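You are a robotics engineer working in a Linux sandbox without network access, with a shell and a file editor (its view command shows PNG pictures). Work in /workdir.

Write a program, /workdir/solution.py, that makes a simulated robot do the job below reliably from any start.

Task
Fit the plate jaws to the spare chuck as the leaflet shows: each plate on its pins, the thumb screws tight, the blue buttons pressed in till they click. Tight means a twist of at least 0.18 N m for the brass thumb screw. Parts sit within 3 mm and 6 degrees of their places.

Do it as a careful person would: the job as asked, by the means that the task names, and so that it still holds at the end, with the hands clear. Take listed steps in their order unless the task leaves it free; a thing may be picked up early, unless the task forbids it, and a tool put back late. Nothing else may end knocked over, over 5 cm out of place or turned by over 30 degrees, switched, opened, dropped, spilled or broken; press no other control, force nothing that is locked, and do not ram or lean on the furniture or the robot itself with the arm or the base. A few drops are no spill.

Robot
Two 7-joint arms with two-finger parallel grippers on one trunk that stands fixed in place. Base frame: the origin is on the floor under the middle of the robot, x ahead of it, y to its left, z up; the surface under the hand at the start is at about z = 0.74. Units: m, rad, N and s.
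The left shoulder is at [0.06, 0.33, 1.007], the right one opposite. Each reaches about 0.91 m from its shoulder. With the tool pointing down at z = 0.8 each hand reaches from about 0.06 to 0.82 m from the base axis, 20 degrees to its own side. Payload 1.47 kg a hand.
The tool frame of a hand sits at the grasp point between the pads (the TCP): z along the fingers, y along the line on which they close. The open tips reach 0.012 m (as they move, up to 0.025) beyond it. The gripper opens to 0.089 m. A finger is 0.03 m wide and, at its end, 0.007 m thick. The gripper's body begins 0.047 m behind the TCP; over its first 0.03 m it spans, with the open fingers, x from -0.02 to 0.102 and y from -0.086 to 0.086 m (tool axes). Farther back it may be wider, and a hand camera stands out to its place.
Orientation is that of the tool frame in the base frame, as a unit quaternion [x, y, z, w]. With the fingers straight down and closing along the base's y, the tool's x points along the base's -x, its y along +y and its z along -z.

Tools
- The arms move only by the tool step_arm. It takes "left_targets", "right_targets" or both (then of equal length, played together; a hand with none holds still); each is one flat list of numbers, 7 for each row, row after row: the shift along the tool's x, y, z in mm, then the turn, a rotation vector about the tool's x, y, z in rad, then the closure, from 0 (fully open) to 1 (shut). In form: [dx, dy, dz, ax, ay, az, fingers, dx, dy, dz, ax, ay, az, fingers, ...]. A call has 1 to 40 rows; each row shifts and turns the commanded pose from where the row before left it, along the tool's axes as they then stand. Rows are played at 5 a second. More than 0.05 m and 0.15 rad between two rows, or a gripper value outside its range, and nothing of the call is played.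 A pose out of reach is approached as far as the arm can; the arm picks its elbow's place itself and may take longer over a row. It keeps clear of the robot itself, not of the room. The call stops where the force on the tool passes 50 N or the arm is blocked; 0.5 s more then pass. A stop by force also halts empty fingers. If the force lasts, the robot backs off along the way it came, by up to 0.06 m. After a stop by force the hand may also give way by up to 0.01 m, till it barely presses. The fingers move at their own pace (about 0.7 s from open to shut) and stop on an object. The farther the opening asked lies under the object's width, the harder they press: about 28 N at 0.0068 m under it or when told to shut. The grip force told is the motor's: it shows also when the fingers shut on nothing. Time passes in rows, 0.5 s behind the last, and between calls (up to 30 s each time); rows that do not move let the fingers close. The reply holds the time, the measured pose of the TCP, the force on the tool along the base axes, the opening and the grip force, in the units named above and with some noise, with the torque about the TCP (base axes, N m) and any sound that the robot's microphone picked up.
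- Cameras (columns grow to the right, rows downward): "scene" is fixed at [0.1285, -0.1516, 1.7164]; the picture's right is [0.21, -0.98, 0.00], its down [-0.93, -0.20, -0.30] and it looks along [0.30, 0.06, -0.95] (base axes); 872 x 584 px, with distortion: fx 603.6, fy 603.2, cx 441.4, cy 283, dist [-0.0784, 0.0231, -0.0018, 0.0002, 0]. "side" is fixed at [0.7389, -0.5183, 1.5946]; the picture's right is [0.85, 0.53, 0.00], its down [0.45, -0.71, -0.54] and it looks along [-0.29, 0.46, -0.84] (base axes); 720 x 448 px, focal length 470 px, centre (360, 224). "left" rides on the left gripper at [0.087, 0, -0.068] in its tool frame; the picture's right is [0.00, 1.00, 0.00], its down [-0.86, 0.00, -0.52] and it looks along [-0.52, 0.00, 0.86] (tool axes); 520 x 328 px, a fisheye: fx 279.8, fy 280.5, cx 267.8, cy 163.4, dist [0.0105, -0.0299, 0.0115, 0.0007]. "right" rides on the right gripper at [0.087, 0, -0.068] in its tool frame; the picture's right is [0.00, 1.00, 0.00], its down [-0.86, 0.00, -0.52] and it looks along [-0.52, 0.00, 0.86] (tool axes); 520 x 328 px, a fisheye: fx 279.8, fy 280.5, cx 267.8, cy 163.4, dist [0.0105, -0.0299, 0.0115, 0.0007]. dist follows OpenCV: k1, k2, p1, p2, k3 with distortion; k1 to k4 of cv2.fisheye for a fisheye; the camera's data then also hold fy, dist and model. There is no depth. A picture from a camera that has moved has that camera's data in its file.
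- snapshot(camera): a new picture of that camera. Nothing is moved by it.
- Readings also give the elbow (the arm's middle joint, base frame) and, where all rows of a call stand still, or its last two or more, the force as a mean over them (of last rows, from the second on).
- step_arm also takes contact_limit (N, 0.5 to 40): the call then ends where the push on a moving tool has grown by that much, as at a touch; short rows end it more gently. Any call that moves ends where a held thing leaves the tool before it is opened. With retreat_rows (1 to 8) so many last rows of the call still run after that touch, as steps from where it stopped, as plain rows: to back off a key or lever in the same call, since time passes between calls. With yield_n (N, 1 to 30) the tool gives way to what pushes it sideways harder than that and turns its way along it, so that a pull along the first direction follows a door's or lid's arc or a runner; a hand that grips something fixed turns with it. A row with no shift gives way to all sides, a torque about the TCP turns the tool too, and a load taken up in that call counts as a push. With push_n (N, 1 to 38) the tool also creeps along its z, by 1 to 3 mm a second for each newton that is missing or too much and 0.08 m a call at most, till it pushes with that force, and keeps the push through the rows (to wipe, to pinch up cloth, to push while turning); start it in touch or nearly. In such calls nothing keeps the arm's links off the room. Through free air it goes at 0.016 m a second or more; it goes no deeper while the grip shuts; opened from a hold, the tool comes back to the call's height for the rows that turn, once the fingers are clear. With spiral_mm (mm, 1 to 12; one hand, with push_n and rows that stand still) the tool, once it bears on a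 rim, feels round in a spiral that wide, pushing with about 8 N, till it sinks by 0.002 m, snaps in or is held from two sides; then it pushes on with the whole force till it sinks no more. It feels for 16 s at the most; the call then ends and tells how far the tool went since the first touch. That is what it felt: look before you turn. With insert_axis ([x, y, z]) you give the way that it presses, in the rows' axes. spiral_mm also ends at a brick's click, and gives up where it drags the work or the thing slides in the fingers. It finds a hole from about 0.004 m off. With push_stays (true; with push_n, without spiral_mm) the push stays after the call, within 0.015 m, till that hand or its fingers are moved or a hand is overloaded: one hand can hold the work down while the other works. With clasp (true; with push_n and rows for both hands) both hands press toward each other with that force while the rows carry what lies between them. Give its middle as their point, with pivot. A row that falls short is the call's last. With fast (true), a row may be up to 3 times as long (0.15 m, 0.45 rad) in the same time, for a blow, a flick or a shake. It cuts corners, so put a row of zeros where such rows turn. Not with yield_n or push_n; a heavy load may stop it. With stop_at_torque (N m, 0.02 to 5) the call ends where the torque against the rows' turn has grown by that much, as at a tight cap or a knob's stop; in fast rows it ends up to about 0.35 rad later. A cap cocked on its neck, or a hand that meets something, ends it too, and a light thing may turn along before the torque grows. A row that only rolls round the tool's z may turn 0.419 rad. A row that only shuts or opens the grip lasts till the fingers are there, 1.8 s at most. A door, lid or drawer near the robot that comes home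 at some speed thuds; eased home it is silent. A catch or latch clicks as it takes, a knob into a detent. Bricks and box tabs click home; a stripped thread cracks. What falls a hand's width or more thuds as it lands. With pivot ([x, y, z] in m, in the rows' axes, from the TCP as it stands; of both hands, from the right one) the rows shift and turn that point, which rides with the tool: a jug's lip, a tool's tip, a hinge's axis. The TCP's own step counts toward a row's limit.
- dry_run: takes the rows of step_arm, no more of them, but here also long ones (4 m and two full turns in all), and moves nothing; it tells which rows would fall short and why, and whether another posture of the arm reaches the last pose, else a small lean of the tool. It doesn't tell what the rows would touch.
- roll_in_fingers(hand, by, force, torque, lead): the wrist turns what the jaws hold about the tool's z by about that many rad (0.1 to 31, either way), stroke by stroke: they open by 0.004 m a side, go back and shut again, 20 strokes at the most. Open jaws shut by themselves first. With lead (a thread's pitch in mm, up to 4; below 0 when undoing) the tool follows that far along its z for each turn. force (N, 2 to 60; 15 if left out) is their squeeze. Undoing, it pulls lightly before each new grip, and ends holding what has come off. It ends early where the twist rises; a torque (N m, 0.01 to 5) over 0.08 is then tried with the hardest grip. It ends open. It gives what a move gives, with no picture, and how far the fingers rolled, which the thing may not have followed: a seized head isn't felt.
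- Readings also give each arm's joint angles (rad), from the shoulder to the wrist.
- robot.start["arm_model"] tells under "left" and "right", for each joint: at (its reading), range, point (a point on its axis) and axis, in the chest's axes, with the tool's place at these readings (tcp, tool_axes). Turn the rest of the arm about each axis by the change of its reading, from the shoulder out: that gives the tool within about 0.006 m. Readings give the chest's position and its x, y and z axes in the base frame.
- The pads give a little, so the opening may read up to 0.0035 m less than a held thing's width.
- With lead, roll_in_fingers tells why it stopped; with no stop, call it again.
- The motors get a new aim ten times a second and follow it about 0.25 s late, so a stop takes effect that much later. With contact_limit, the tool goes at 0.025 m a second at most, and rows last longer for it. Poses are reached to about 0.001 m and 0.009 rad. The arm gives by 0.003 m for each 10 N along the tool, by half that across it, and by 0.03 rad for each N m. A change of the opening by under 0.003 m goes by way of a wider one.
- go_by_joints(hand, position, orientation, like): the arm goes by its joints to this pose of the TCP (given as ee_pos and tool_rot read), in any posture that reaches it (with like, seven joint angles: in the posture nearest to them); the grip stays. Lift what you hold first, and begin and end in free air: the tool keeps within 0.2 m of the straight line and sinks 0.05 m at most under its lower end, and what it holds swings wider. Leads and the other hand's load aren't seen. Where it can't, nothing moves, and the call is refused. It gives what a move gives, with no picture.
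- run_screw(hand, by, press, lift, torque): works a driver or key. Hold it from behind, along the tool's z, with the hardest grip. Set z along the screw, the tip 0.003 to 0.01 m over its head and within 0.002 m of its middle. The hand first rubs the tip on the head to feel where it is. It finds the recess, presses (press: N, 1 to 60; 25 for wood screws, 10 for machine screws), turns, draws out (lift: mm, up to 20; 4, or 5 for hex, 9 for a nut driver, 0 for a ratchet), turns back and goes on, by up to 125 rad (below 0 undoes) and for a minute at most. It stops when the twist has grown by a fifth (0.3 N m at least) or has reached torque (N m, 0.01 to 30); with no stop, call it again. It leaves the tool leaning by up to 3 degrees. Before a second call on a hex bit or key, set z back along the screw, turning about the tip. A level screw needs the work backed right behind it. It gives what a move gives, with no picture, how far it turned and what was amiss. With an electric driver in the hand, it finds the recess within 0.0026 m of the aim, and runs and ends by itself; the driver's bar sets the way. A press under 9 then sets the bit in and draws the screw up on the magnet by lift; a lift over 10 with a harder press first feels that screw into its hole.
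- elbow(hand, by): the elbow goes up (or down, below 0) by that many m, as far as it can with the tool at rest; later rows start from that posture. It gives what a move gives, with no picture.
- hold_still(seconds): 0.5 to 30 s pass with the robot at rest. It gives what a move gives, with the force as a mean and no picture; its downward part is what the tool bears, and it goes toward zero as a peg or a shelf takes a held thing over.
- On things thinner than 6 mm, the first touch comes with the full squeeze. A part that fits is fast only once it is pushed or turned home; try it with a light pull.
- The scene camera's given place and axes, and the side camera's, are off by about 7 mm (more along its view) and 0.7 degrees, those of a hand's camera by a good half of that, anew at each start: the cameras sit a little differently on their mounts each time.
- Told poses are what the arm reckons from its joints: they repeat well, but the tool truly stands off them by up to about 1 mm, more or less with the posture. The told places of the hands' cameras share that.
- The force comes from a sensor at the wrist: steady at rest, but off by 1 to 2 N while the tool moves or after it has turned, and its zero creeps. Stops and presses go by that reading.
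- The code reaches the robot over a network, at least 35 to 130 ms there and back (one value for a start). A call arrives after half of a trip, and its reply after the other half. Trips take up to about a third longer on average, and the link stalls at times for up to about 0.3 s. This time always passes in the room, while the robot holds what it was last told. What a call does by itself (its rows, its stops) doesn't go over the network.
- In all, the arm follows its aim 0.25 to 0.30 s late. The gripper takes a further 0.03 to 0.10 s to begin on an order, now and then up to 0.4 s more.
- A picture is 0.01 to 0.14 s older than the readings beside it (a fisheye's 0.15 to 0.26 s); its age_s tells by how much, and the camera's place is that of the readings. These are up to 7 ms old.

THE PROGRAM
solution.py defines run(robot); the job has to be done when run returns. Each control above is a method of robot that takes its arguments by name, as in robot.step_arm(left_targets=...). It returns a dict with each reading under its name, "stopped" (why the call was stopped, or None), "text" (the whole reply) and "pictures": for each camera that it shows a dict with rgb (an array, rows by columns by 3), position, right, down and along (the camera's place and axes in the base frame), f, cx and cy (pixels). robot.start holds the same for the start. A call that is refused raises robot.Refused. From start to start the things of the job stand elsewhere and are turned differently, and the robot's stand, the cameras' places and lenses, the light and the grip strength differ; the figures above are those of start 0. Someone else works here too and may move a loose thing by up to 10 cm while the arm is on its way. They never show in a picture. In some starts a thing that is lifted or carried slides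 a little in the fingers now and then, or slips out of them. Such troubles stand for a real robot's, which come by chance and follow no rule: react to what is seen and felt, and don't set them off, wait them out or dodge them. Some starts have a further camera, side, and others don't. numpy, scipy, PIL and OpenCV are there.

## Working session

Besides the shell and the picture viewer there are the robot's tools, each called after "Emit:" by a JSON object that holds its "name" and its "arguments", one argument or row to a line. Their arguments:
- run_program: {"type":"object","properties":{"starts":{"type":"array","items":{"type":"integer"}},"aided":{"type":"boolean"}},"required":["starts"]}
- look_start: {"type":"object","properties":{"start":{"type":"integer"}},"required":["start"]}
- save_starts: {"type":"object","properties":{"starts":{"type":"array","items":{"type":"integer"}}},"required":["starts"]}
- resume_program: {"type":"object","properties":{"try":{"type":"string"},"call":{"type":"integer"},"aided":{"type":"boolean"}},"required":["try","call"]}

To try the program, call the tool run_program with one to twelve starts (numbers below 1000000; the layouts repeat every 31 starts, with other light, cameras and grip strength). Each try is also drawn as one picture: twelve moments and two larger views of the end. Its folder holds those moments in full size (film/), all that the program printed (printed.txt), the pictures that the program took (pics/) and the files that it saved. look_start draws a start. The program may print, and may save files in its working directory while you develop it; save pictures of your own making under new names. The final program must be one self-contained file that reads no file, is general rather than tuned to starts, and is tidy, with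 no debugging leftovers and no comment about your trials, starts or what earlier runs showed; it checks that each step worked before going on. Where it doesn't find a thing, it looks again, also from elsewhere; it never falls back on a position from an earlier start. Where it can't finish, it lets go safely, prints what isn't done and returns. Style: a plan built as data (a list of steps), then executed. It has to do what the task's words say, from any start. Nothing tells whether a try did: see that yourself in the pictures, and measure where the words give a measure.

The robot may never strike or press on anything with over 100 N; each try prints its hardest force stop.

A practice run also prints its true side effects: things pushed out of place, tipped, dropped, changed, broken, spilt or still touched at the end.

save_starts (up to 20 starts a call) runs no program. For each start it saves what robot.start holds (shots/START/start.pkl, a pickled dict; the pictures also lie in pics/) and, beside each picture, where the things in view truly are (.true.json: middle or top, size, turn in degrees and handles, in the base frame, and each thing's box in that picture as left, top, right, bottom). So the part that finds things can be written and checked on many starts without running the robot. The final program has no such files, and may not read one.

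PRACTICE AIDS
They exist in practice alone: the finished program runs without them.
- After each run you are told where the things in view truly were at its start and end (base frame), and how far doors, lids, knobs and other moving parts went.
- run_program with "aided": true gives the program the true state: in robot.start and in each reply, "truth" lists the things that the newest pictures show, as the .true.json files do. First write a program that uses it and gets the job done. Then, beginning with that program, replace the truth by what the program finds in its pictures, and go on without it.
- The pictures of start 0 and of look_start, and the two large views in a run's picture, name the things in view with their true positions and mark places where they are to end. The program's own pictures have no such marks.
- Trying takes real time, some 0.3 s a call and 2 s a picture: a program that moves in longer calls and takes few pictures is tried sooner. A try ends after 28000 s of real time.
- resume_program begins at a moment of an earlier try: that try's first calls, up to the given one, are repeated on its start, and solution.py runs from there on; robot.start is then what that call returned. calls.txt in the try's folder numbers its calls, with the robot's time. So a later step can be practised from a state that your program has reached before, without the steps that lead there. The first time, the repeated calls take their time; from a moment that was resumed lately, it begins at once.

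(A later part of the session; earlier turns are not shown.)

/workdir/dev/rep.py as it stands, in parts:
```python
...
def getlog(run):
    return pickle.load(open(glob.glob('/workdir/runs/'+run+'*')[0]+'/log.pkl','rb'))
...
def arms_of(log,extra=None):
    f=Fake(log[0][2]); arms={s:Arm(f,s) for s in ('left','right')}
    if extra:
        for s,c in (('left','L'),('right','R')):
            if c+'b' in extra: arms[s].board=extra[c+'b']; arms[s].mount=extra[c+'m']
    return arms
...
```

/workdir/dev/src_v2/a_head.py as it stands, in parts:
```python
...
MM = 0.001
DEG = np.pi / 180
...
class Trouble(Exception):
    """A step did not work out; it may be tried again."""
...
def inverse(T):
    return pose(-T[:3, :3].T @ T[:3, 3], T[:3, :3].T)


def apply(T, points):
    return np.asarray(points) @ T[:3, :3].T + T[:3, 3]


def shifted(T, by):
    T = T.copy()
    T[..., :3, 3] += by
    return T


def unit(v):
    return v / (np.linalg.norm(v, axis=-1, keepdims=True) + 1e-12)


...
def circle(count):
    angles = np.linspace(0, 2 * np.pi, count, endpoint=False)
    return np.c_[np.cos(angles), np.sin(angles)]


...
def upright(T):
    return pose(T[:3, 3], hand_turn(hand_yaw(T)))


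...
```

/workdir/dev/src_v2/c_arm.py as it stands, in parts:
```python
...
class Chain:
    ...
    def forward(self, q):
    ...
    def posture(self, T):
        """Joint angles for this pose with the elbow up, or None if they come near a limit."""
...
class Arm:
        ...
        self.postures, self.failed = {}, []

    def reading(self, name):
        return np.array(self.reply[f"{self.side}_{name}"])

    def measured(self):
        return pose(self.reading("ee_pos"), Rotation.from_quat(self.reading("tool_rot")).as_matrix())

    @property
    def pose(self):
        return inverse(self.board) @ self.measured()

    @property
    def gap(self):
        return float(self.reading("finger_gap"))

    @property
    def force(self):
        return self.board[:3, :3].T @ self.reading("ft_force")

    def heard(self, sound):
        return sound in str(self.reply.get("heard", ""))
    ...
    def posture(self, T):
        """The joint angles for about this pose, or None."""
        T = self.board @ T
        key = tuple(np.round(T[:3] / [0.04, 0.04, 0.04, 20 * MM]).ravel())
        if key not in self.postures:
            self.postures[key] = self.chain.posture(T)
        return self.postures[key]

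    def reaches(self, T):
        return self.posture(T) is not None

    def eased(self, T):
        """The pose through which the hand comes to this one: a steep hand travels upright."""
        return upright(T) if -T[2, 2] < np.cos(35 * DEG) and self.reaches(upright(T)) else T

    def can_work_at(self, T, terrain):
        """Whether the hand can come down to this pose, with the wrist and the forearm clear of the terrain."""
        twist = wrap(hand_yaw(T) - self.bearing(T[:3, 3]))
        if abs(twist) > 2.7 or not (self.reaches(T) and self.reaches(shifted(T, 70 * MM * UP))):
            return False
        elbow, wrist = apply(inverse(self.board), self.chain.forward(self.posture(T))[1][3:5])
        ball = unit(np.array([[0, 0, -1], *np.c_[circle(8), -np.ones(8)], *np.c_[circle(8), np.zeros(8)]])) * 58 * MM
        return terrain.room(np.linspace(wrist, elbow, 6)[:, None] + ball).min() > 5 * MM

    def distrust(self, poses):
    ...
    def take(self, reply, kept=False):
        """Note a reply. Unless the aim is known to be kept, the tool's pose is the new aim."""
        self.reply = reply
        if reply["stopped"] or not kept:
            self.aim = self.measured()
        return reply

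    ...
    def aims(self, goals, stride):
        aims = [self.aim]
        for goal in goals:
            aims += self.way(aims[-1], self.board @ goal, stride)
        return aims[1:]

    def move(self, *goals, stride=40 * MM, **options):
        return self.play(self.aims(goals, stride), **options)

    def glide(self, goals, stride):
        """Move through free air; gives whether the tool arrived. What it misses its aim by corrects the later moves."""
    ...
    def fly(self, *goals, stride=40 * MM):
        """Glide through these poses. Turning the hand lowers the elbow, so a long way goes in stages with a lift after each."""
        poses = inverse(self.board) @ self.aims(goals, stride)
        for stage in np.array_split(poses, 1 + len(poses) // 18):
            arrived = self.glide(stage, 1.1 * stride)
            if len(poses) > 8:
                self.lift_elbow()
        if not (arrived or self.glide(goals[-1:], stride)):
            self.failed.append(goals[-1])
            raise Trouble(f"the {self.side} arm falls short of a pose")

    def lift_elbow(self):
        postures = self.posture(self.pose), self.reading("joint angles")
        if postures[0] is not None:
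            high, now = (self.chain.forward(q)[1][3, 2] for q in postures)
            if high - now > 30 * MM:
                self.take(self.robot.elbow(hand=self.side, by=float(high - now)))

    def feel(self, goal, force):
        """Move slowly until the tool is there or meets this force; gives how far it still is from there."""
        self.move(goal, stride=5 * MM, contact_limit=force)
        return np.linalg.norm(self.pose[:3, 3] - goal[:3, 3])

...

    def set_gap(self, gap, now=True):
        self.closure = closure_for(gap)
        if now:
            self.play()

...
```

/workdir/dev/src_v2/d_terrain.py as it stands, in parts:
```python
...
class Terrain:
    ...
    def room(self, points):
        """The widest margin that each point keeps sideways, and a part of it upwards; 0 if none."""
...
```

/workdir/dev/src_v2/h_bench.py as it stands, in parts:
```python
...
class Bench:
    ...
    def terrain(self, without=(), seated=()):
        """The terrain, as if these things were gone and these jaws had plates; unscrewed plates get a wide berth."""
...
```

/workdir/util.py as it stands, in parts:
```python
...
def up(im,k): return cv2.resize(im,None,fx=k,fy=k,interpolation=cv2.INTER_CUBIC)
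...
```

```bash
cd /workdir && python - <<'EOF'
import re
def sub(path, old, new, count=1):
    s=open(path).read()
    assert s.count(old)>=1, (path, old[:60])
    open(path,'w').write(s.replace(old,new,count))

# ---- arm
sub('src/c_arm.py','''    def eased(self, T):
        """The pose through which the hand comes to this one: a steep hand travels upright."""
        return upright(T) if -T[2, 2] < np.cos(35 * DEG) and self.reaches(upright(T)) else T
''','''    def eased(self, T, nearest=-1.0):
        """The pose through which the hand comes to this one: not steep, not stretched, and with x no less than nearest."""
        out = (T[:3, 3] - apply(inverse(self.board), self.chain.points[0])) * [1, 1, 0]
        eased = shifted(upright(T) if -T[2, 2] < np.cos(35 * DEG) else T, -unit(out) * max(np.linalg.norm(out) - 0.62, 0))
        eased[0, 3] = max(eased[0, 3], nearest)
        return eased if self.reaches(eased) else T
''')
sub('src/c_arm.py','''        elbow, wrist = apply(inverse(self.board), self.chain.forward(self.posture(T))[1][3:5])
        ball = unit(np.array([[0, 0, -1], *np.c_[circle(8), -np.ones(8)], *np.c_[circle(8), np.zeros(8)]])) * 58 * MM
        return terrain.room(np.linspace(wrist, elbow, 6)[:, None] + ball).min() > 5 * MM
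''','''        forearm = np.linspace(*self.chain.forward(self.posture(T))[1][3:5], 6)
        ball = unit(np.array([[0, 0, -1], *np.c_[circle(8), -np.ones(8)], *np.c_[circle(8), np.zeros(8)]])) * 58 * MM
        return (np.linalg.norm(forearm - self.chain.points[0] * [1, -1, 1], axis=1).min() > SHOULDER_BERTH
                and terrain.room(apply(inverse(self.board), forearm)[:, None] + ball).min() > 5 * MM)
''')
sub('src/c_arm.py','''        """Glide through these poses. Turning the hand lowers the elbow, so a long way goes in stages with a lift after each."""
        poses = inverse(self.board) @ self.aims(goals, stride)
        for stage in np.array_split(poses, 1 + len(poses) // 18):
            arrived = self.glide(stage, 1.1 * stride)
            if len(poses) > 8:
                self.lift_elbow()
        if not (arrived or self.glide(goals[-1:], stride)):
            self.failed.append(goals[-1])
            raise Trouble(f"the {self.side} arm falls short of a pose")

    def lift_elbow(self):
        postures = self.posture(self.pose), self.reading("joint angles")
        if postures[0] is not None:
            high, now = (self.chain.forward(q)[1][3, 2] for q in postures)
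            if high - now > 30 * MM:
                self.take(self.robot.elbow(hand=self.side, by=float(high - now)))
''','''        if not (self.glide(goals, stride) or self.glide(goals[-1:], stride)):
            self.failed.append(goals[-1])
            raise Trouble(f"the {self.side} arm falls short of a pose")
''')
sub('src/c_arm.py','''    def feel(self, goal, force):
        """Move slowly until the tool is there or meets this force; gives how far it still is from there."""
        self.move(goal, stride=5 * MM, contact_limit=force)
''','''    def feel(self, goal, force, stride=5 * MM):
        """Move slowly until the tool is there or meets this force; gives how far it still is from there."""
        self.move(goal, stride=stride, contact_limit=force)
''')
sub('src/c_arm.py','''    def set_gap(self, gap, now=True):''','''    @property
    def stray(self):
        """How far the upper arm has turned away from the posture with the elbow up."""
        return abs(self.reading("joint angles")[2])

    def set_gap(self, gap, now=True):''')
EOF
cat > dev/t25.py <<'EOF'
from rep import *
# distance of forearm to the other shoulder at poses where the arm fell short, and at those reached
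for run in ['029_start0','029_start1/../029_start1','029_start11','029_start14','029_start38','029_start5']:
    log,ex=getlog(run); arms=arms_of(log,ex); best=[]
    for i,(n,k,r) in enumerate(log):
        if 'right_ee_pos' not in r or n!='step_arm': continue
        s='right' if 'right_targets' in k else 'left'; a=arms[s]; a.reply=r
        q=a.reading('joint angles'); pts=a.chain.forward(q)[1]; fore=np.linspace(*pts[3:5],6)
        d=np.linalg.norm(fore-a.chain.points[0]*[1,-1,1],axis=1).min()
        best.append((round(d,3),i,s,(a.pose[:3,3]*1e3).round(),'short' in r['text'] or 'itself' in r['text']))
    print(run,sorted(best,key=lambda b:b[0])[:4])
print(a.chain.points)
EOF
python dev/t25.py; grep -n "short" runs/029_*/printed.txt | cut -c1-150 | head
```

```text
029_start0 [(np.float64(0.166), 118, 'left', array([-129., -163.,   88.]), True), (np.float64(0.166), 119, 'left', array([-129., -163.,   88.]), True), (np.float64(0.166), 120, 'left', array([-129., -163.,   88.]), True), (np.float64(0.169), 108, 'left', array([-127., -163.,   74.]), False)]
029_start1/../029_start1 [(np.float64(0.389), 182, 'right', array([-162.,   24.,   46.]), False), (np.float64(0.389), 183, 'right', array([-162.,   24.,   46.]), False), (np.float64(0.389), 184, 'right', array([-162.,   24.,   67.]), False), (np.float64(0.391), 180, 'right', array([-163.,   24.,   96.]), False)]
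029_start11 [(np.float64(0.387), 186, 'left', array([ -3., -15., 178.]), False), (np.float64(0.406), 50, 'right', array([-48.,  92.,  48.]), False), (np.float64(0.406), 51, 'right', array([-48.,  92.,  48.]), False), (np.float64(0.406), 52, 'right', array([-49.,  92.,  68.]), False)]
029_start14 [(np.float64(0.47), 204, 'left', array([ -6., -10., 177.]), False), (np.float64(0.496), 107, 'left', array([  0., -68.,  95.]), False), (np.float64(0.497), 108, 'left', array([ -0., -67.,  95.]), False), (np.float64(0.497), 109, 'left', array([ -0., -67.,  95.]), False)]
029_start38 [(np.float64(0.187), 78, 'left', array([ -70., -204.,  103.]), False), (np.float64(0.192), 82, 'left', array([ -70., -204.,   73.]), False), (np.float64(0.197), 80, 'left', array([ -70., -204.,   52.]), False), (np.float64(0.197), 81, 'left', array([ -70., -204.,   52.]), False)]
029_start5 [(np.float64(0.425), 160, 'left', array([ -2.,  -8., 178.]), False), (np.float64(0.427), 29, 'left', array([  1., -24., 139.]), False), (np.float64(0.433), 126, 'left', array([-67.,  -0.,  95.]), False), (np.float64(0.434), 128, 'left', array([-67.,  -1.,  95.]), False)]
[[0.06 0.33 1.01]
 [0.06 0.33 1.01]
 [0.02 0.36 1.3 ]
 [0.06 0.33 1.3 ]
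 [0.33 0.1  1.31]
 [0.33 0.1  1.31]
 [0.39 0.05 1.22]]
runs/029_start0/printed.txt:55:stand awkward screws and buttons in the racks: the left arm falls short of a pose
runs/029_start0/printed.txt:58:look again: the left arm falls short of a pose
runs/029_start0/printed.txt:75:look again: the left arm falls short of a pose
runs/029_start0/printed.txt:79:stand awkward screws and buttons in the racks: the left arm falls short of a pose
runs/029_start0/printed.txt:83:look again: the left arm falls short of a pose
runs/029_start0/printed.txt:87:stand awkward screws and buttons in the racks: the left arm falls short of a pose
runs/029_start0/printed.txt:92:look again: the left arm falls short of a pose
runs/029_start0/printed.txt:96:stand awkward screws and buttons in the racks: the left arm falls short of a pose
runs/029_start0/printed.txt:101:look again: the left arm falls short of a pose
runs/029_start0/printed.txt:105:stand awkward screws and buttons in the racks: the left arm falls short of a pose
```

```bash
cd /workdir && grep -l "snap" runs/*/printed.txt; for f in $(grep -l "snap" runs/*/printed.txt | head -3); do echo $f; grep -n -B6 -A5 "snap" $f | cut -c1-220 | head -50; done
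```

```text
runs/003_start0/printed.txt
runs/004_start0/printed.txt
runs/005_start0/printed.txt
runs/022_start1/printed.txt
runs/003_start0/printed.txt
26-Traceback (most recent call last):
27-  File "<frozen runpy>", line 203, in _run_module_as_main
28-  File "<frozen runpy>", line 88, in _run_code
31-  File "solution.py", line 41, in run
32:    a.move('right',[x,y,z],rotz(yaw)@DOWN,still=2); a.snap('right')
33-    ~~~~~~^^^^^^^^^^^^^^^^^^^^^^^^^^^^^^^^^^^^^^^^
34-  File "solution.py", line 21, in move
35-    rows=s.rows(h,p,R,g,step,ang)+[0,0,0,0,0,0,s.grip[h]]*still
36-         ~~~~~~^^^^^^^^^^^^^^^^^^
37-  File "solution.py", line 10, in rows
runs/004_start0/printed.txt
1-['Refused', 'start']
2-move left [0.4  0.35 1.  ] err mm [-0.5  0.3 -0.7] deg [-0.34  0.11 -0.11] F [0.3, -0.2, 0.1] gap 0.0888 None t 2.0 real 2.0 q [0.297, -0.487, -0.304, 2.386, -0.145, 1.227, -3.068]
3-move right [ 0.5  -0.12  0.97] err mm [-0.3 -0.9  0.4] deg [0.11 0.   0.  ] F [0.2, -0.1, 0.0] gap 0.0888 None t 4.6 real 2.7 q [1.417, 0.101, -1.007, 1.965, 0.096, 1.124, -2.772]
4:snap right ['stopped', 'text', 'taken', 'truth', 'pictures'] real 1.8
5-move right [ 0.52 -0.12  0.88] err mm [ 0.1  0.3 -0.3] deg [-0.11 -0.11  0.  ] F [0.3, -0.2, 0.0] gap 0.0888 None t 7.0 real 2.5 q [1.295, 0.353, -0.932, 2.021, 0.349, 0.934, -2.962]
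6:snap right ['stopped', 'text', 'taken', 'truth', 'pictures'] real 2.4
7-move right [ 0.5  -0.12  0.85] err mm [-0.5  0.2  0.5] deg [-0.11 -0.11  0.  ] F [0.2, -0.1, 0.0] gap 0.0888 None t 8.3 real 1.4 q [1.316, 0.337, -0.909, 2.126, 0.356, 0.836, -2.951]
8:snap right ['stopped', 'text', 'taken', 'truth', 'pictures'] real 1.7
9-move right [ 0.5  -0.1   0.88] err mm [ 1.1 -0.2  0.1] deg [0.18 0.45 0.06] F [1.8, -0.5, 2.6] gap 0.0888 None t 10.7 real 2.7 q [-0.634, 0.504, 1.229, 2.032, -0.56, 1.009, -3.067]
10:snap right ['stopped', 'text', 'taken', 'truth', 'pictures'] real 1.7
11-move right [ 0.5  -0.12  0.88] err mm [ 0.6  8.5 -1. ] deg [ -0.08   0.24 -20.32] F [2.5, -0.7, 3.5] gap 0.0888 None t 12.2 real 1.8 q [-0.698, 1.546, 1.861, 1.969, -1.429, 1.829, -3.063]
12:snap right ['stopped', 'text', 'taken', 'truth', 'pictures'] real 2.4
13-move right [ 0.5  -0.12  0.88] err mm [ 0.2  9.  -0.8] deg [-2.6000e-01  2.0000e-02 -1.0184e+02] F [2.6, -0.9, 3.7] gap 0.0888 None t 13.1 real 1.1 q [-0.663, 1.646, 1.922, 1.967, -1.499, 1.927, -3.061]
14:snap right ['stopped', 'text', 'taken', 'truth', 'pictures'] real 1.7
15-move right [ 0.5  -0.12  0.88] err mm [ 0.3  8.8 -0.8] deg [ -0.16   0.17 -15.89] F [2.8, -0.7, 3.9] gap 0.0888 None t 14.0 real 0.9 q [-0.663, 1.644, 1.922, 1.965, -1.499, 1.927, -3.061]
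16:snap right ['stopped', 'text', 'taken', 'truth', 'pictures'] real 1.4
17-move right [0.44 0.03 0.9 ] err mm [ 0.3 -0.1 -0.1] deg [ 0.23  0.   -0.11] F [0.3, 0.1, 0.4] gap 0.0888 None t 16.4 real 2.4 q [-0.302, 1.524, 1.888, 1.822, -1.442, 1.862, -1.595]
18-move right [0.44 0.03 0.85] err mm [-0.6  0.3 -0.2] deg [-0.34 -0.11  0.11] F [0.1, -0.3, 0.2] gap 0.0888 None t 17.8 real 1.6 q [-0.325, 1.587, 1.806, 1.874, -1.517, 1.806, -1.59]
19:snap right ['stopped', 'text', 'taken', 'truth', 'pictures'] real 2.2
20-move right [0.42 0.03 0.9 ] err mm [-0.1 -0.2  0.1] deg [0.23 0.   0.  ] F [0.4, -0.1, 0.1] gap 0.0888 None t 18.9 real 1.3 q [-0.314, 1.531, 1.897, 1.881, -1.428, 1.866, -1.546]
21-move right [0.42 0.03 0.81] err mm [ 0.3 -0.2  1.2] deg [0.23 0.   0.  ] F [0.2, -0.1, 0.1] gap 0.0888 None t 20.6 real 2.0 q [-0.361, 1.644, 1.742, 1.962, -1.573, 1.754, -1.548]
22:snap right ['stopped', 'text', 'taken', 'truth', 'pictures'] real 1.5
23-move right [0.42 0.03 0.9 ] err mm [-0.9  0.8 -0.3] deg [-0.23  0.23 -0.11] F [0.6, -0.1, -0.1] gap 0.0888 None t 21.6 real 1.2 q [-0.307, 1.531, 1.897, 1.874, -1.426, 1.871, -1.543]
24-move right [ 0.4 -0.1  0.9] err mm [ 0.8 -0.7 -0.5] deg [ 0.11 -0.23  0.23] F [0.3, -0.2, 0.1] gap 0.0888 None t 23.0 real 1.4 q [-0.723, 1.641, 1.986, 2.238, -1.363, 1.937, -1.606]
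25-move right [ 0.4  -0.1   0.86] err mm [-0.3  0.4  0.3] deg [-0.11 -0.11  0.23] F [0.2, 0.0, 0.2] gap 0.0888 None t 24.1 real 1.9 q [-0.752, 1.693, 1.897, 2.286, -1.449, 1.897, -1.611]
26:snap right ['stopped', 'text', 'taken', 'truth', 'pictures'] real 1.4
27-move right [ 0.35 -0.2   0.9 ] err mm [-0.8  0.   0.4] deg [ 0.   -0.34 -0.34] F [0.2, -0.5, 0.1] gap 0.0888 None t 25.4 real 1.3 q [-1.108, 1.702, 2.066, 2.531, -1.232, 1.958, -1.681]
28-move right [ 0.35 -0.2   0.82] err mm [-0.2  0.4 -0.7] deg [0.11 0.46 0.  ] F [0.1, -0.2, 0.2] gap 0.0888 None t 26.8 real 1.7 q [-1.227, 1.724, 1.798, 2.627, -1.438, 1.815, -1.742]
29:snap right ['stopped', 'text', 'taken', 'truth', 'pictures'] real 1.6
30-move right [ 0.55 -0.4   0.9 ] err mm [ 0.6 -0.2  0.9] deg [-0.23  0.11  0.34] F [0.3, -0.1, 0.1] gap 0.0888 None t 28.9 real 2.6 q [-1.244, 1.602, 1.951, 1.927, -1.464, 1.941, -2.449]
31-move right [ 0.55 -0.4   0.83] err mm [ 0.2  0.4 -0.2] deg [ 0.   -0.23 -0.34] F [-0.1, 0.0, 0.0] gap 0.0888 None t 30.3 real 2.3 q [-1.299, 1.7, 1.822, 2.007, -1.585, 1.85, -2.447]
32:snap right ['stopped', 'text', 'taken', 'truth', 'pictures'] real 1.9
33-move right [ 0.44 -0.3   0.9 ] err mm [-0.3 -0.4  0.1] deg [-0.11 -0.23  0.11] F [0.6, 0.0, -0.4] gap 0.0888 None t 31.8 real 1.6 q [-1.307, 1.651, 2.007, 2.334, -1.321, 1.939, -2.087]
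34-move right [ 0.44 -0.3   0.86] err mm [-0.1  0.6  0.2] deg [0.11 0.11 0.11] F [0.2, -0.1, 0.1] gap 0.0888 None t 33.0 real 1.4 q [-1.34, 1.707, 1.909, 2.382, -1.415, 1.902, -2.098]
35:snap right ['stopped', 'text', 'taken', 'truth', 'pictures'] real 1.6
36-move right [ 0.62 -0.24  0.9 ] err mm [ 0.8 -1.2 -0.6] deg [0.   0.34 0.11] F [0.1, -0.4, 0.1] gap 0.0888 None t 34.7 real 1.9 q [-0.775, 1.506, 1.869, 1.62, -1.484, 1.869, -2.274]
37-move right [ 0.62 -0.24  0.86] err mm [-0.5  0.7  0.3] deg [ 0.    0.23 -0.34] F [0.3, -0.2, 0.0] gap 0.0888 None t 35.9 real 2.3 q [-0.798, 1.566, 1.819, 1.674, -1.536, 1.819, -2.257]
38:snap right ['stopped', 'text', 'taken', 'truth', 'pictures'] real 1.4
39-move right [ 0.45 -0.2   0.95] err mm [-0.6 -0.6 -1.6] deg [ 0.11 -0.57 -0.11] F [0.3, 0.0, 0.0] gap 0.0 None t 38.3 real 2.6 q [-0.979, 1.522, 2.066, 2.166, -1.243, 1.943, -1.878]
40:snap right ['stopped', 'text', 'taken', 'truth', 'pictures'] real 1.5
41:snap scene ['stopped', 'text', 'taken', 'truth', 'pictures'] real 1.6
42:snap side ['stopped', 'text', 'taken', 'truth', 'pictures'] real 1.0
runs/005_start0/printed.txt
17-right_joint angles: [1.082, -0.724, -0.766, 2.248, -0.48, 1.473, -2.634]
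18-right_elbow: [0.0141, -0.4939, 1.251]
19-chest position: [-0.0, -0.0001, 1.007]
20-chest axes: [[1.0, 0.0, 0.0], [0.0, 1.0, 0.0], [0.0, 0.0, 1.0]]
21-jgo right [ 0.45 -0.25  1.  ] [ 0.2  -0.26  0.    2.22  0.    1.19 -1.37] 0.0000 -> [0.218, -0.257, -0.012, 2.215, -0.005, 1.187, -1.365] err [ 0.1  0.6 -0.5] None t 4.6 real 2.0
22-move right [ 0.5  -0.12  0.92] err mm [0.5 0.  0.7] deg [ 0.24 -0.08  0.  ] F [-3.1, 0.4, -4.7] gap 0.0888 None t 6.4 real 1.6 q [0.325, 0.106, 0.12, 2.054, -0.009, 0.979, -1.121]
23:snap right ['stopped', 'text', 'taken', 'pictures'] real 2.6
24-move right [ 0.5  -0.17  0.9 ] err mm [-0.3 -0.1  0.3] deg [-0.   -0.16 -0.04] F [-2.4, 1.1, -3.8] gap 0.0888 None t 8.1 real 1.2 q [0.131, 0.044, 0.023, 2.262, 0.696, 0.878, -1.885]
25:snap right ['stopped', 'text', 'taken', 'pictures'] real 1.4
26-move right [ 0.48 -0.12  0.9 ] err mm [0.3 0.2 0.7] deg [ 0.11  0.   -0.46] F [-3.9, 0.6, -6.6] gap 0.0888 None t 11.3 real 2.3 q [0.274, 0.08, 0.192, 2.149, -0.017, 0.915, 0.483]
27:snap right ['stopped', 'text', 'taken', 'pictures'] real 1.6
28-move right [ 0.44 -0.12  0.9 ] err mm [-0.7 -0.5 -0.7] deg [0.02 0.09 0.36] F [-2.7, 0.4, -6.6] gap 0.0888 None t 13.0 real 1.9 q [0.187, -0.248, 0.354, 2.66, -0.606, 0.312, 1.086]
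29:snap right ['stopped', 'text', 'taken', 'pictures'] real 1.4
30-move right [ 0.5 -0.1  0.9] err mm [0.5 0.4 0.4] deg [-0.24  0.24  0.08] F [-3.0, 0.3, -4.7] gap 0.0888 None t 16.3 real 2.8 q [0.134, 0.178, 0.365, 2.037, -0.08, 0.944, 2.11]
31:snap right ['stopped', 'text', 'taken', 'pictures'] real 2.0
32-move right [ 0.45 -0.28  0.88] err mm [-0.1 -0.5 -0.5] deg [ 0.   -0.16 -0.  ] F [-2.7, 0.5, -4.7] gap 0.0888 None t 18.2 real 1.7 q [-0.056, -0.133, 0.182, 2.457, 0.033, 0.812, 1.672]
33:snap right ['stopped', 'text', 'taken', 'pictures'] real 2.5
34-move right [ 0.42 -0.3   0.88] err mm [0.2 0.3 0.2] deg [ 0.13 -0.15 -0.09] F [-3.5, 0.5, -6.5] gap 0.0888 None t 21.4 real 2.8 q [0.166, -0.44, -0.094, 2.866, -0.178, 0.368, 0.227]
35:snap right ['stopped', 'text', 'taken', 'pictures'] real 1.6
36-move right [ 0.5  -0.3   0.88] err mm [-0.5 -0.1 -0.9] deg [-0.08  0.24  0.08] F [-2.9, 0.6, -4.9] gap 0.0888 None t 24.7 real 2.5 q [0.532, 0.026, -0.464, 2.283, 0.014, 0.84, -1.515]
37:snap right ['stopped', 'text', 'taken', 'pictures'] real 2.2
38-move right [ 0.5  -0.05  0.9 ] err mm [0.1 0.4 0.2] deg [-0.21 -0.07 -0.09] F [-2.8, 0.7, -4.2] gap 0.0888 None t 26.8 real 2.0 q [0.67, 0.157, -0.206, 2.112, 0.492, 0.775, -1.438]
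39:snap right ['stopped', 'text', 'taken', 'pictures'] real 1.5
40-move right [0.45 0.05 0.88] err mm [-0.7 -0.3  0.2] deg [0.11 0.13 0.01] F [-3.9, 0.8, -6.6] gap 0.0888 None t 30.1 real 3.0 q [1.176, 0.281, -0.387, 2.009, -0.028, 0.749, 0.827]
41:snap right ['stopped', 'text', 'taken', 'pictures'] real 2.5
42-move right [ 0.45 -0.15  0.98] err mm [-0.2 -0.6 -0.6] deg [-0.06 -0.16  0.22] F [-2.9, 0.7, -6.8] gap 0.0888 None t 31.9 real 1.8 q [1.014, -0.471, -0.476, 2.559, -0.794, 0.684, 1.08]
43:snap right ['stopped', 'text', 'taken', 'pictures'] real 1.5
44-move right [ 0.58 -0.15  0.95] err mm [ 0.9  0.9 -0.5] deg [0.41 0.51 0.06] F [0.0, 0.0, -5.5] gap 0.0888 None t 34.2 real 1.7 q [0.791, 0.086, -0.281, 2.501, -2.525, 0.986, 2.855]
45:snap right ['stopped', 'text', 'taken', 'pictures'] real 1.6
46-move right [ 0.5  -0.25  0.86] err mm [68.  84.4 75.5] deg [  6.51  -6.4  -75.57] F [-0.5, 0.7, -5.0] gap 0.0888 None t 35.5 real 1.1 q [0.702, 0.031, -0.349, 2.594, -3.012, 0.939, 3.072]
47:snap right ['stopped', 'text', 'taken', 'pictures'] real 1.9
48-move right [ 0.5  -0.36  0.83] err mm [ 68.1 194.5 105.6] deg [ 10.81  -9.65 -75.39] F [-0.3, 0.6, -5.1] gap 0.0888 None t 36.4 real 0.8 q [0.702, 0.031, -0.349, 2.594, -3.012, 0.939, 3.072]
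49:snap right ['stopped', 'text', 'taken', 'pictures'] real 1.3
50-move right [ 0.5  -0.3   0.95] err mm [ 68.1 134.5 -14.4] deg [ 44.59 -35.89 -69.55] F [-0.4, 0.5, -5.0] gap 0.0888 None t 37.3 real 0.8 q [0.702, 0.031, -0.349, 2.594, -3.012, 0.939, 3.072]
51:snap right ['stopped', 'text', 'taken', 'pictures'] real 1.3
52-move right [ 0.42 -0.08  0.93] err mm [148.1 -85.5   5.6] deg [ -6.18   3.58 -75.83] F [-0.4, 0.6, -4.9] gap 0.0888 None t 38.1 real 0.7 q [0.702, 0.031, -0.349, 2.594, -3.012, 0.939, 3.072]
53-move left [0.42 0.06 0.93] err mm [0.4 1.  1.2] deg [-0.23 -0.34  0.11] F [-0.7, 0.4, 0.4] gap 0.0888 None t 42.1 real 3.5 q [-0.328, -0.054, 0.958, 2.185, 0.056, 0.981, 0.6]
54:snap right ['stopped', 'text', 'taken', 'pictures'] real 2.2
55-move left [0.42 0.06 0.93] err mm [-0.4  0.2 -0.7] deg [ 0.   -0.11 -0.23] F [-0.8, 0.4, 0.2] gap 0.0216 None t 43.8 real 1.2 q [-0.326, -0.042, 0.962, 2.182, 0.04, 0.984, 0.609]
56:snap right ['stopped', 'text', 'taken', 'pictures'] real 1.4
57-move left [0.42 0.06 0.93] err mm [-0.6 -0.1  0.5] deg [ 0.16 -0.    0.  ] F [-0.7, 0.0, 0.3] gap 0.0216 None t 47.1 real 2.4 q [-0.337, -0.044, 0.974, 2.178, 0.042, 0.99, 2.183]
58:snap right ['stopped', 'text', 'taken', 'pictures'] real 1.5
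59:snap left ['stopped', 'text', 'taken', 'pictures'] real 1.8
60-move left [0.42 0.06 0.93] err mm [0.3 0.  0.3] deg [ 0.16 -0.    0.  ] F [-0.6, 0.1, 0.2] gap 0.0 None t 48.8 real 1.5 q [-0.339, -0.04, 0.974, 2.176, 0.038, 0.99, 2.185]
61:snap right ['stopped', 'text', 'taken', 'pictures'] real 1.4
62:snap left ['stopped', 'text', 'taken', 'pictures'] real 1.3
63-move right [ 0.42 -0.2   1.05] err mm [ 148.2   34.6 -114.4] deg [-23.14  16.82 -74.63] F [-0.2, 0.4, -5.0] gap 0.0888 None t 49.8 real 0.7 q [0.702, 0.031, -0.349, 2.594, -3.012, 0.939, 3.072]
64:snap right ['stopped', 'text', 'taken', 'pictures'] real 1.4
65-move left [0.42 0.06 0.93] err mm [0.5 0.2 0.2] deg [-0.23  0.46  0.11] F [-0.7, 0.1, 0.5] gap 0.0888 None t 53.6 real 2.6 q [-0.257, -0.033, 0.89, 2.173, 0.038, 0.993, 0.613]
66:snap right ['stopped', 'text', 'taken', 'pictures'] real 2.0
```

```bash
cd /workdir && grep -n -B4 -A3 "snap" runs/022_start1/printed.txt | cut -c1-190 | head -40
```

```text
3-[10] shut       p [-93.92 -55.86  47.99] yaw 90.03 lean [-0.13  0.14] F [ 0.6 -0.4  0.3] T [0.02 0.06 0.02] gap 19.6 t 294.2
4-[12]            p [-93.58 -56.02 164.19] yaw 90.03 lean [-0.13  0.14] F [ 0.4 -0.  -0.3] T [-0.04  0.06  0.02] gap 19.6 t 296.6
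5-[14]            p [-35.19  75.75 163.28] yaw 90.03 lean [-0.13  0.14] F [ 0.4 -0.3 -0.3] T [0.   0.06 0.02] gap 19.6 t 298.3
6-[16]            p [-34.66  76.13 120.98] yaw 90.03 lean [-0.13  0.14] F [ 0.2 -0.2  0. ] T [-0.02  0.03  0.03] gap 19.6 t 300.8
7:   [18] step_arm stopped=stopped in row 2 (right hand): it sank and bears again, or is held from two sides; the commanded pose is now the measured one heard=snap
8:{'t': 304.1, 'the right tool went since the first touch': [-0.0002, -0.0008, -0.0071], 'heard': 'snap'}
9-[18] spiral     p [-34.96  74.83 110.38] yaw 90.03 lean [-0.13  0.31] F [1.1 0.2 0.9] T [0.05 0.06 0.03] gap 19.6 t 304.1
10-[20] push       p [-34.96  74.83 110.28] yaw 90.03 lean [-0.13  0.31] F [-0.51 -1.5   4.2 ] T [-0.04  0.08  0.03] gap 19.6 t 305.4
11-[21] push       p [-34.86  74.83 110.28] yaw 90.03 lean [-0.13  0.31] F [-1.61 -3.39  7.6 ] T [-0.03  0.11  0.02] gap 19.6 t 306.7
--
19-[39] shut       p [120.28 -56.24  47.51] yaw 89.71 lean [-0.05 -0.26] F [ 0.3 -0.4  0.2] T [0.01 0.05 0.03] gap 19.6 t 324.9
20-[41]            p [120.42 -55.8  164.21] yaw 89.71 lean [-0.05 -0.26] F [ 0.2 -0.3 -0.5] T [0.01 0.04 0.02] gap 19.6 t 327.1
21-[43]            p [ 34.21  75.19 163.82] yaw 89.87 lean [-0.05 -0.26] F [ 0.1 -0.1 -0.5] T [-0.02  0.02  0.03] gap 19.6 t 328.9
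22-[45]            p [ 34.63  74.78 121.62] yaw 89.71 lean [-0.05 -0.26] F [-0.2 -0.2 -0.3] T [-0.01 -0.03  0.02] gap 19.6 t 331.4
23:   [47] step_arm stopped=stopped in row 2 (right hand): it sank and bears again, or is held from two sides; the commanded pose is now the measured one heard=snap
24:{'t': 338.5, 'the right tool went since the first touch': [0.0031, -0.0019, -0.0083], 'heard': 'snap'}
25-[47] spiral     p [ 37.54  73.27 109.02] yaw 89.87 lean [0.19 1.12] F [ 0.1 -0.6  0.6] T [ 0.05 -0.01  0.03] gap 19.6 t 338.5
26-[49] push       p [ 37.54  73.17 109.02] yaw 89.87 lean [0.19 1.12] F [-1.01 -2.    3.6 ] T [-0.02  0.04  0.03] gap 19.6 t 339.9
27-[50] push       p [ 37.54  73.17 108.92] yaw 89.87 lean [0.36 1.12] F [-2.41 -3.79  6.5 ] T [0.   0.07 0.03] gap 19.6 t 341.1
```

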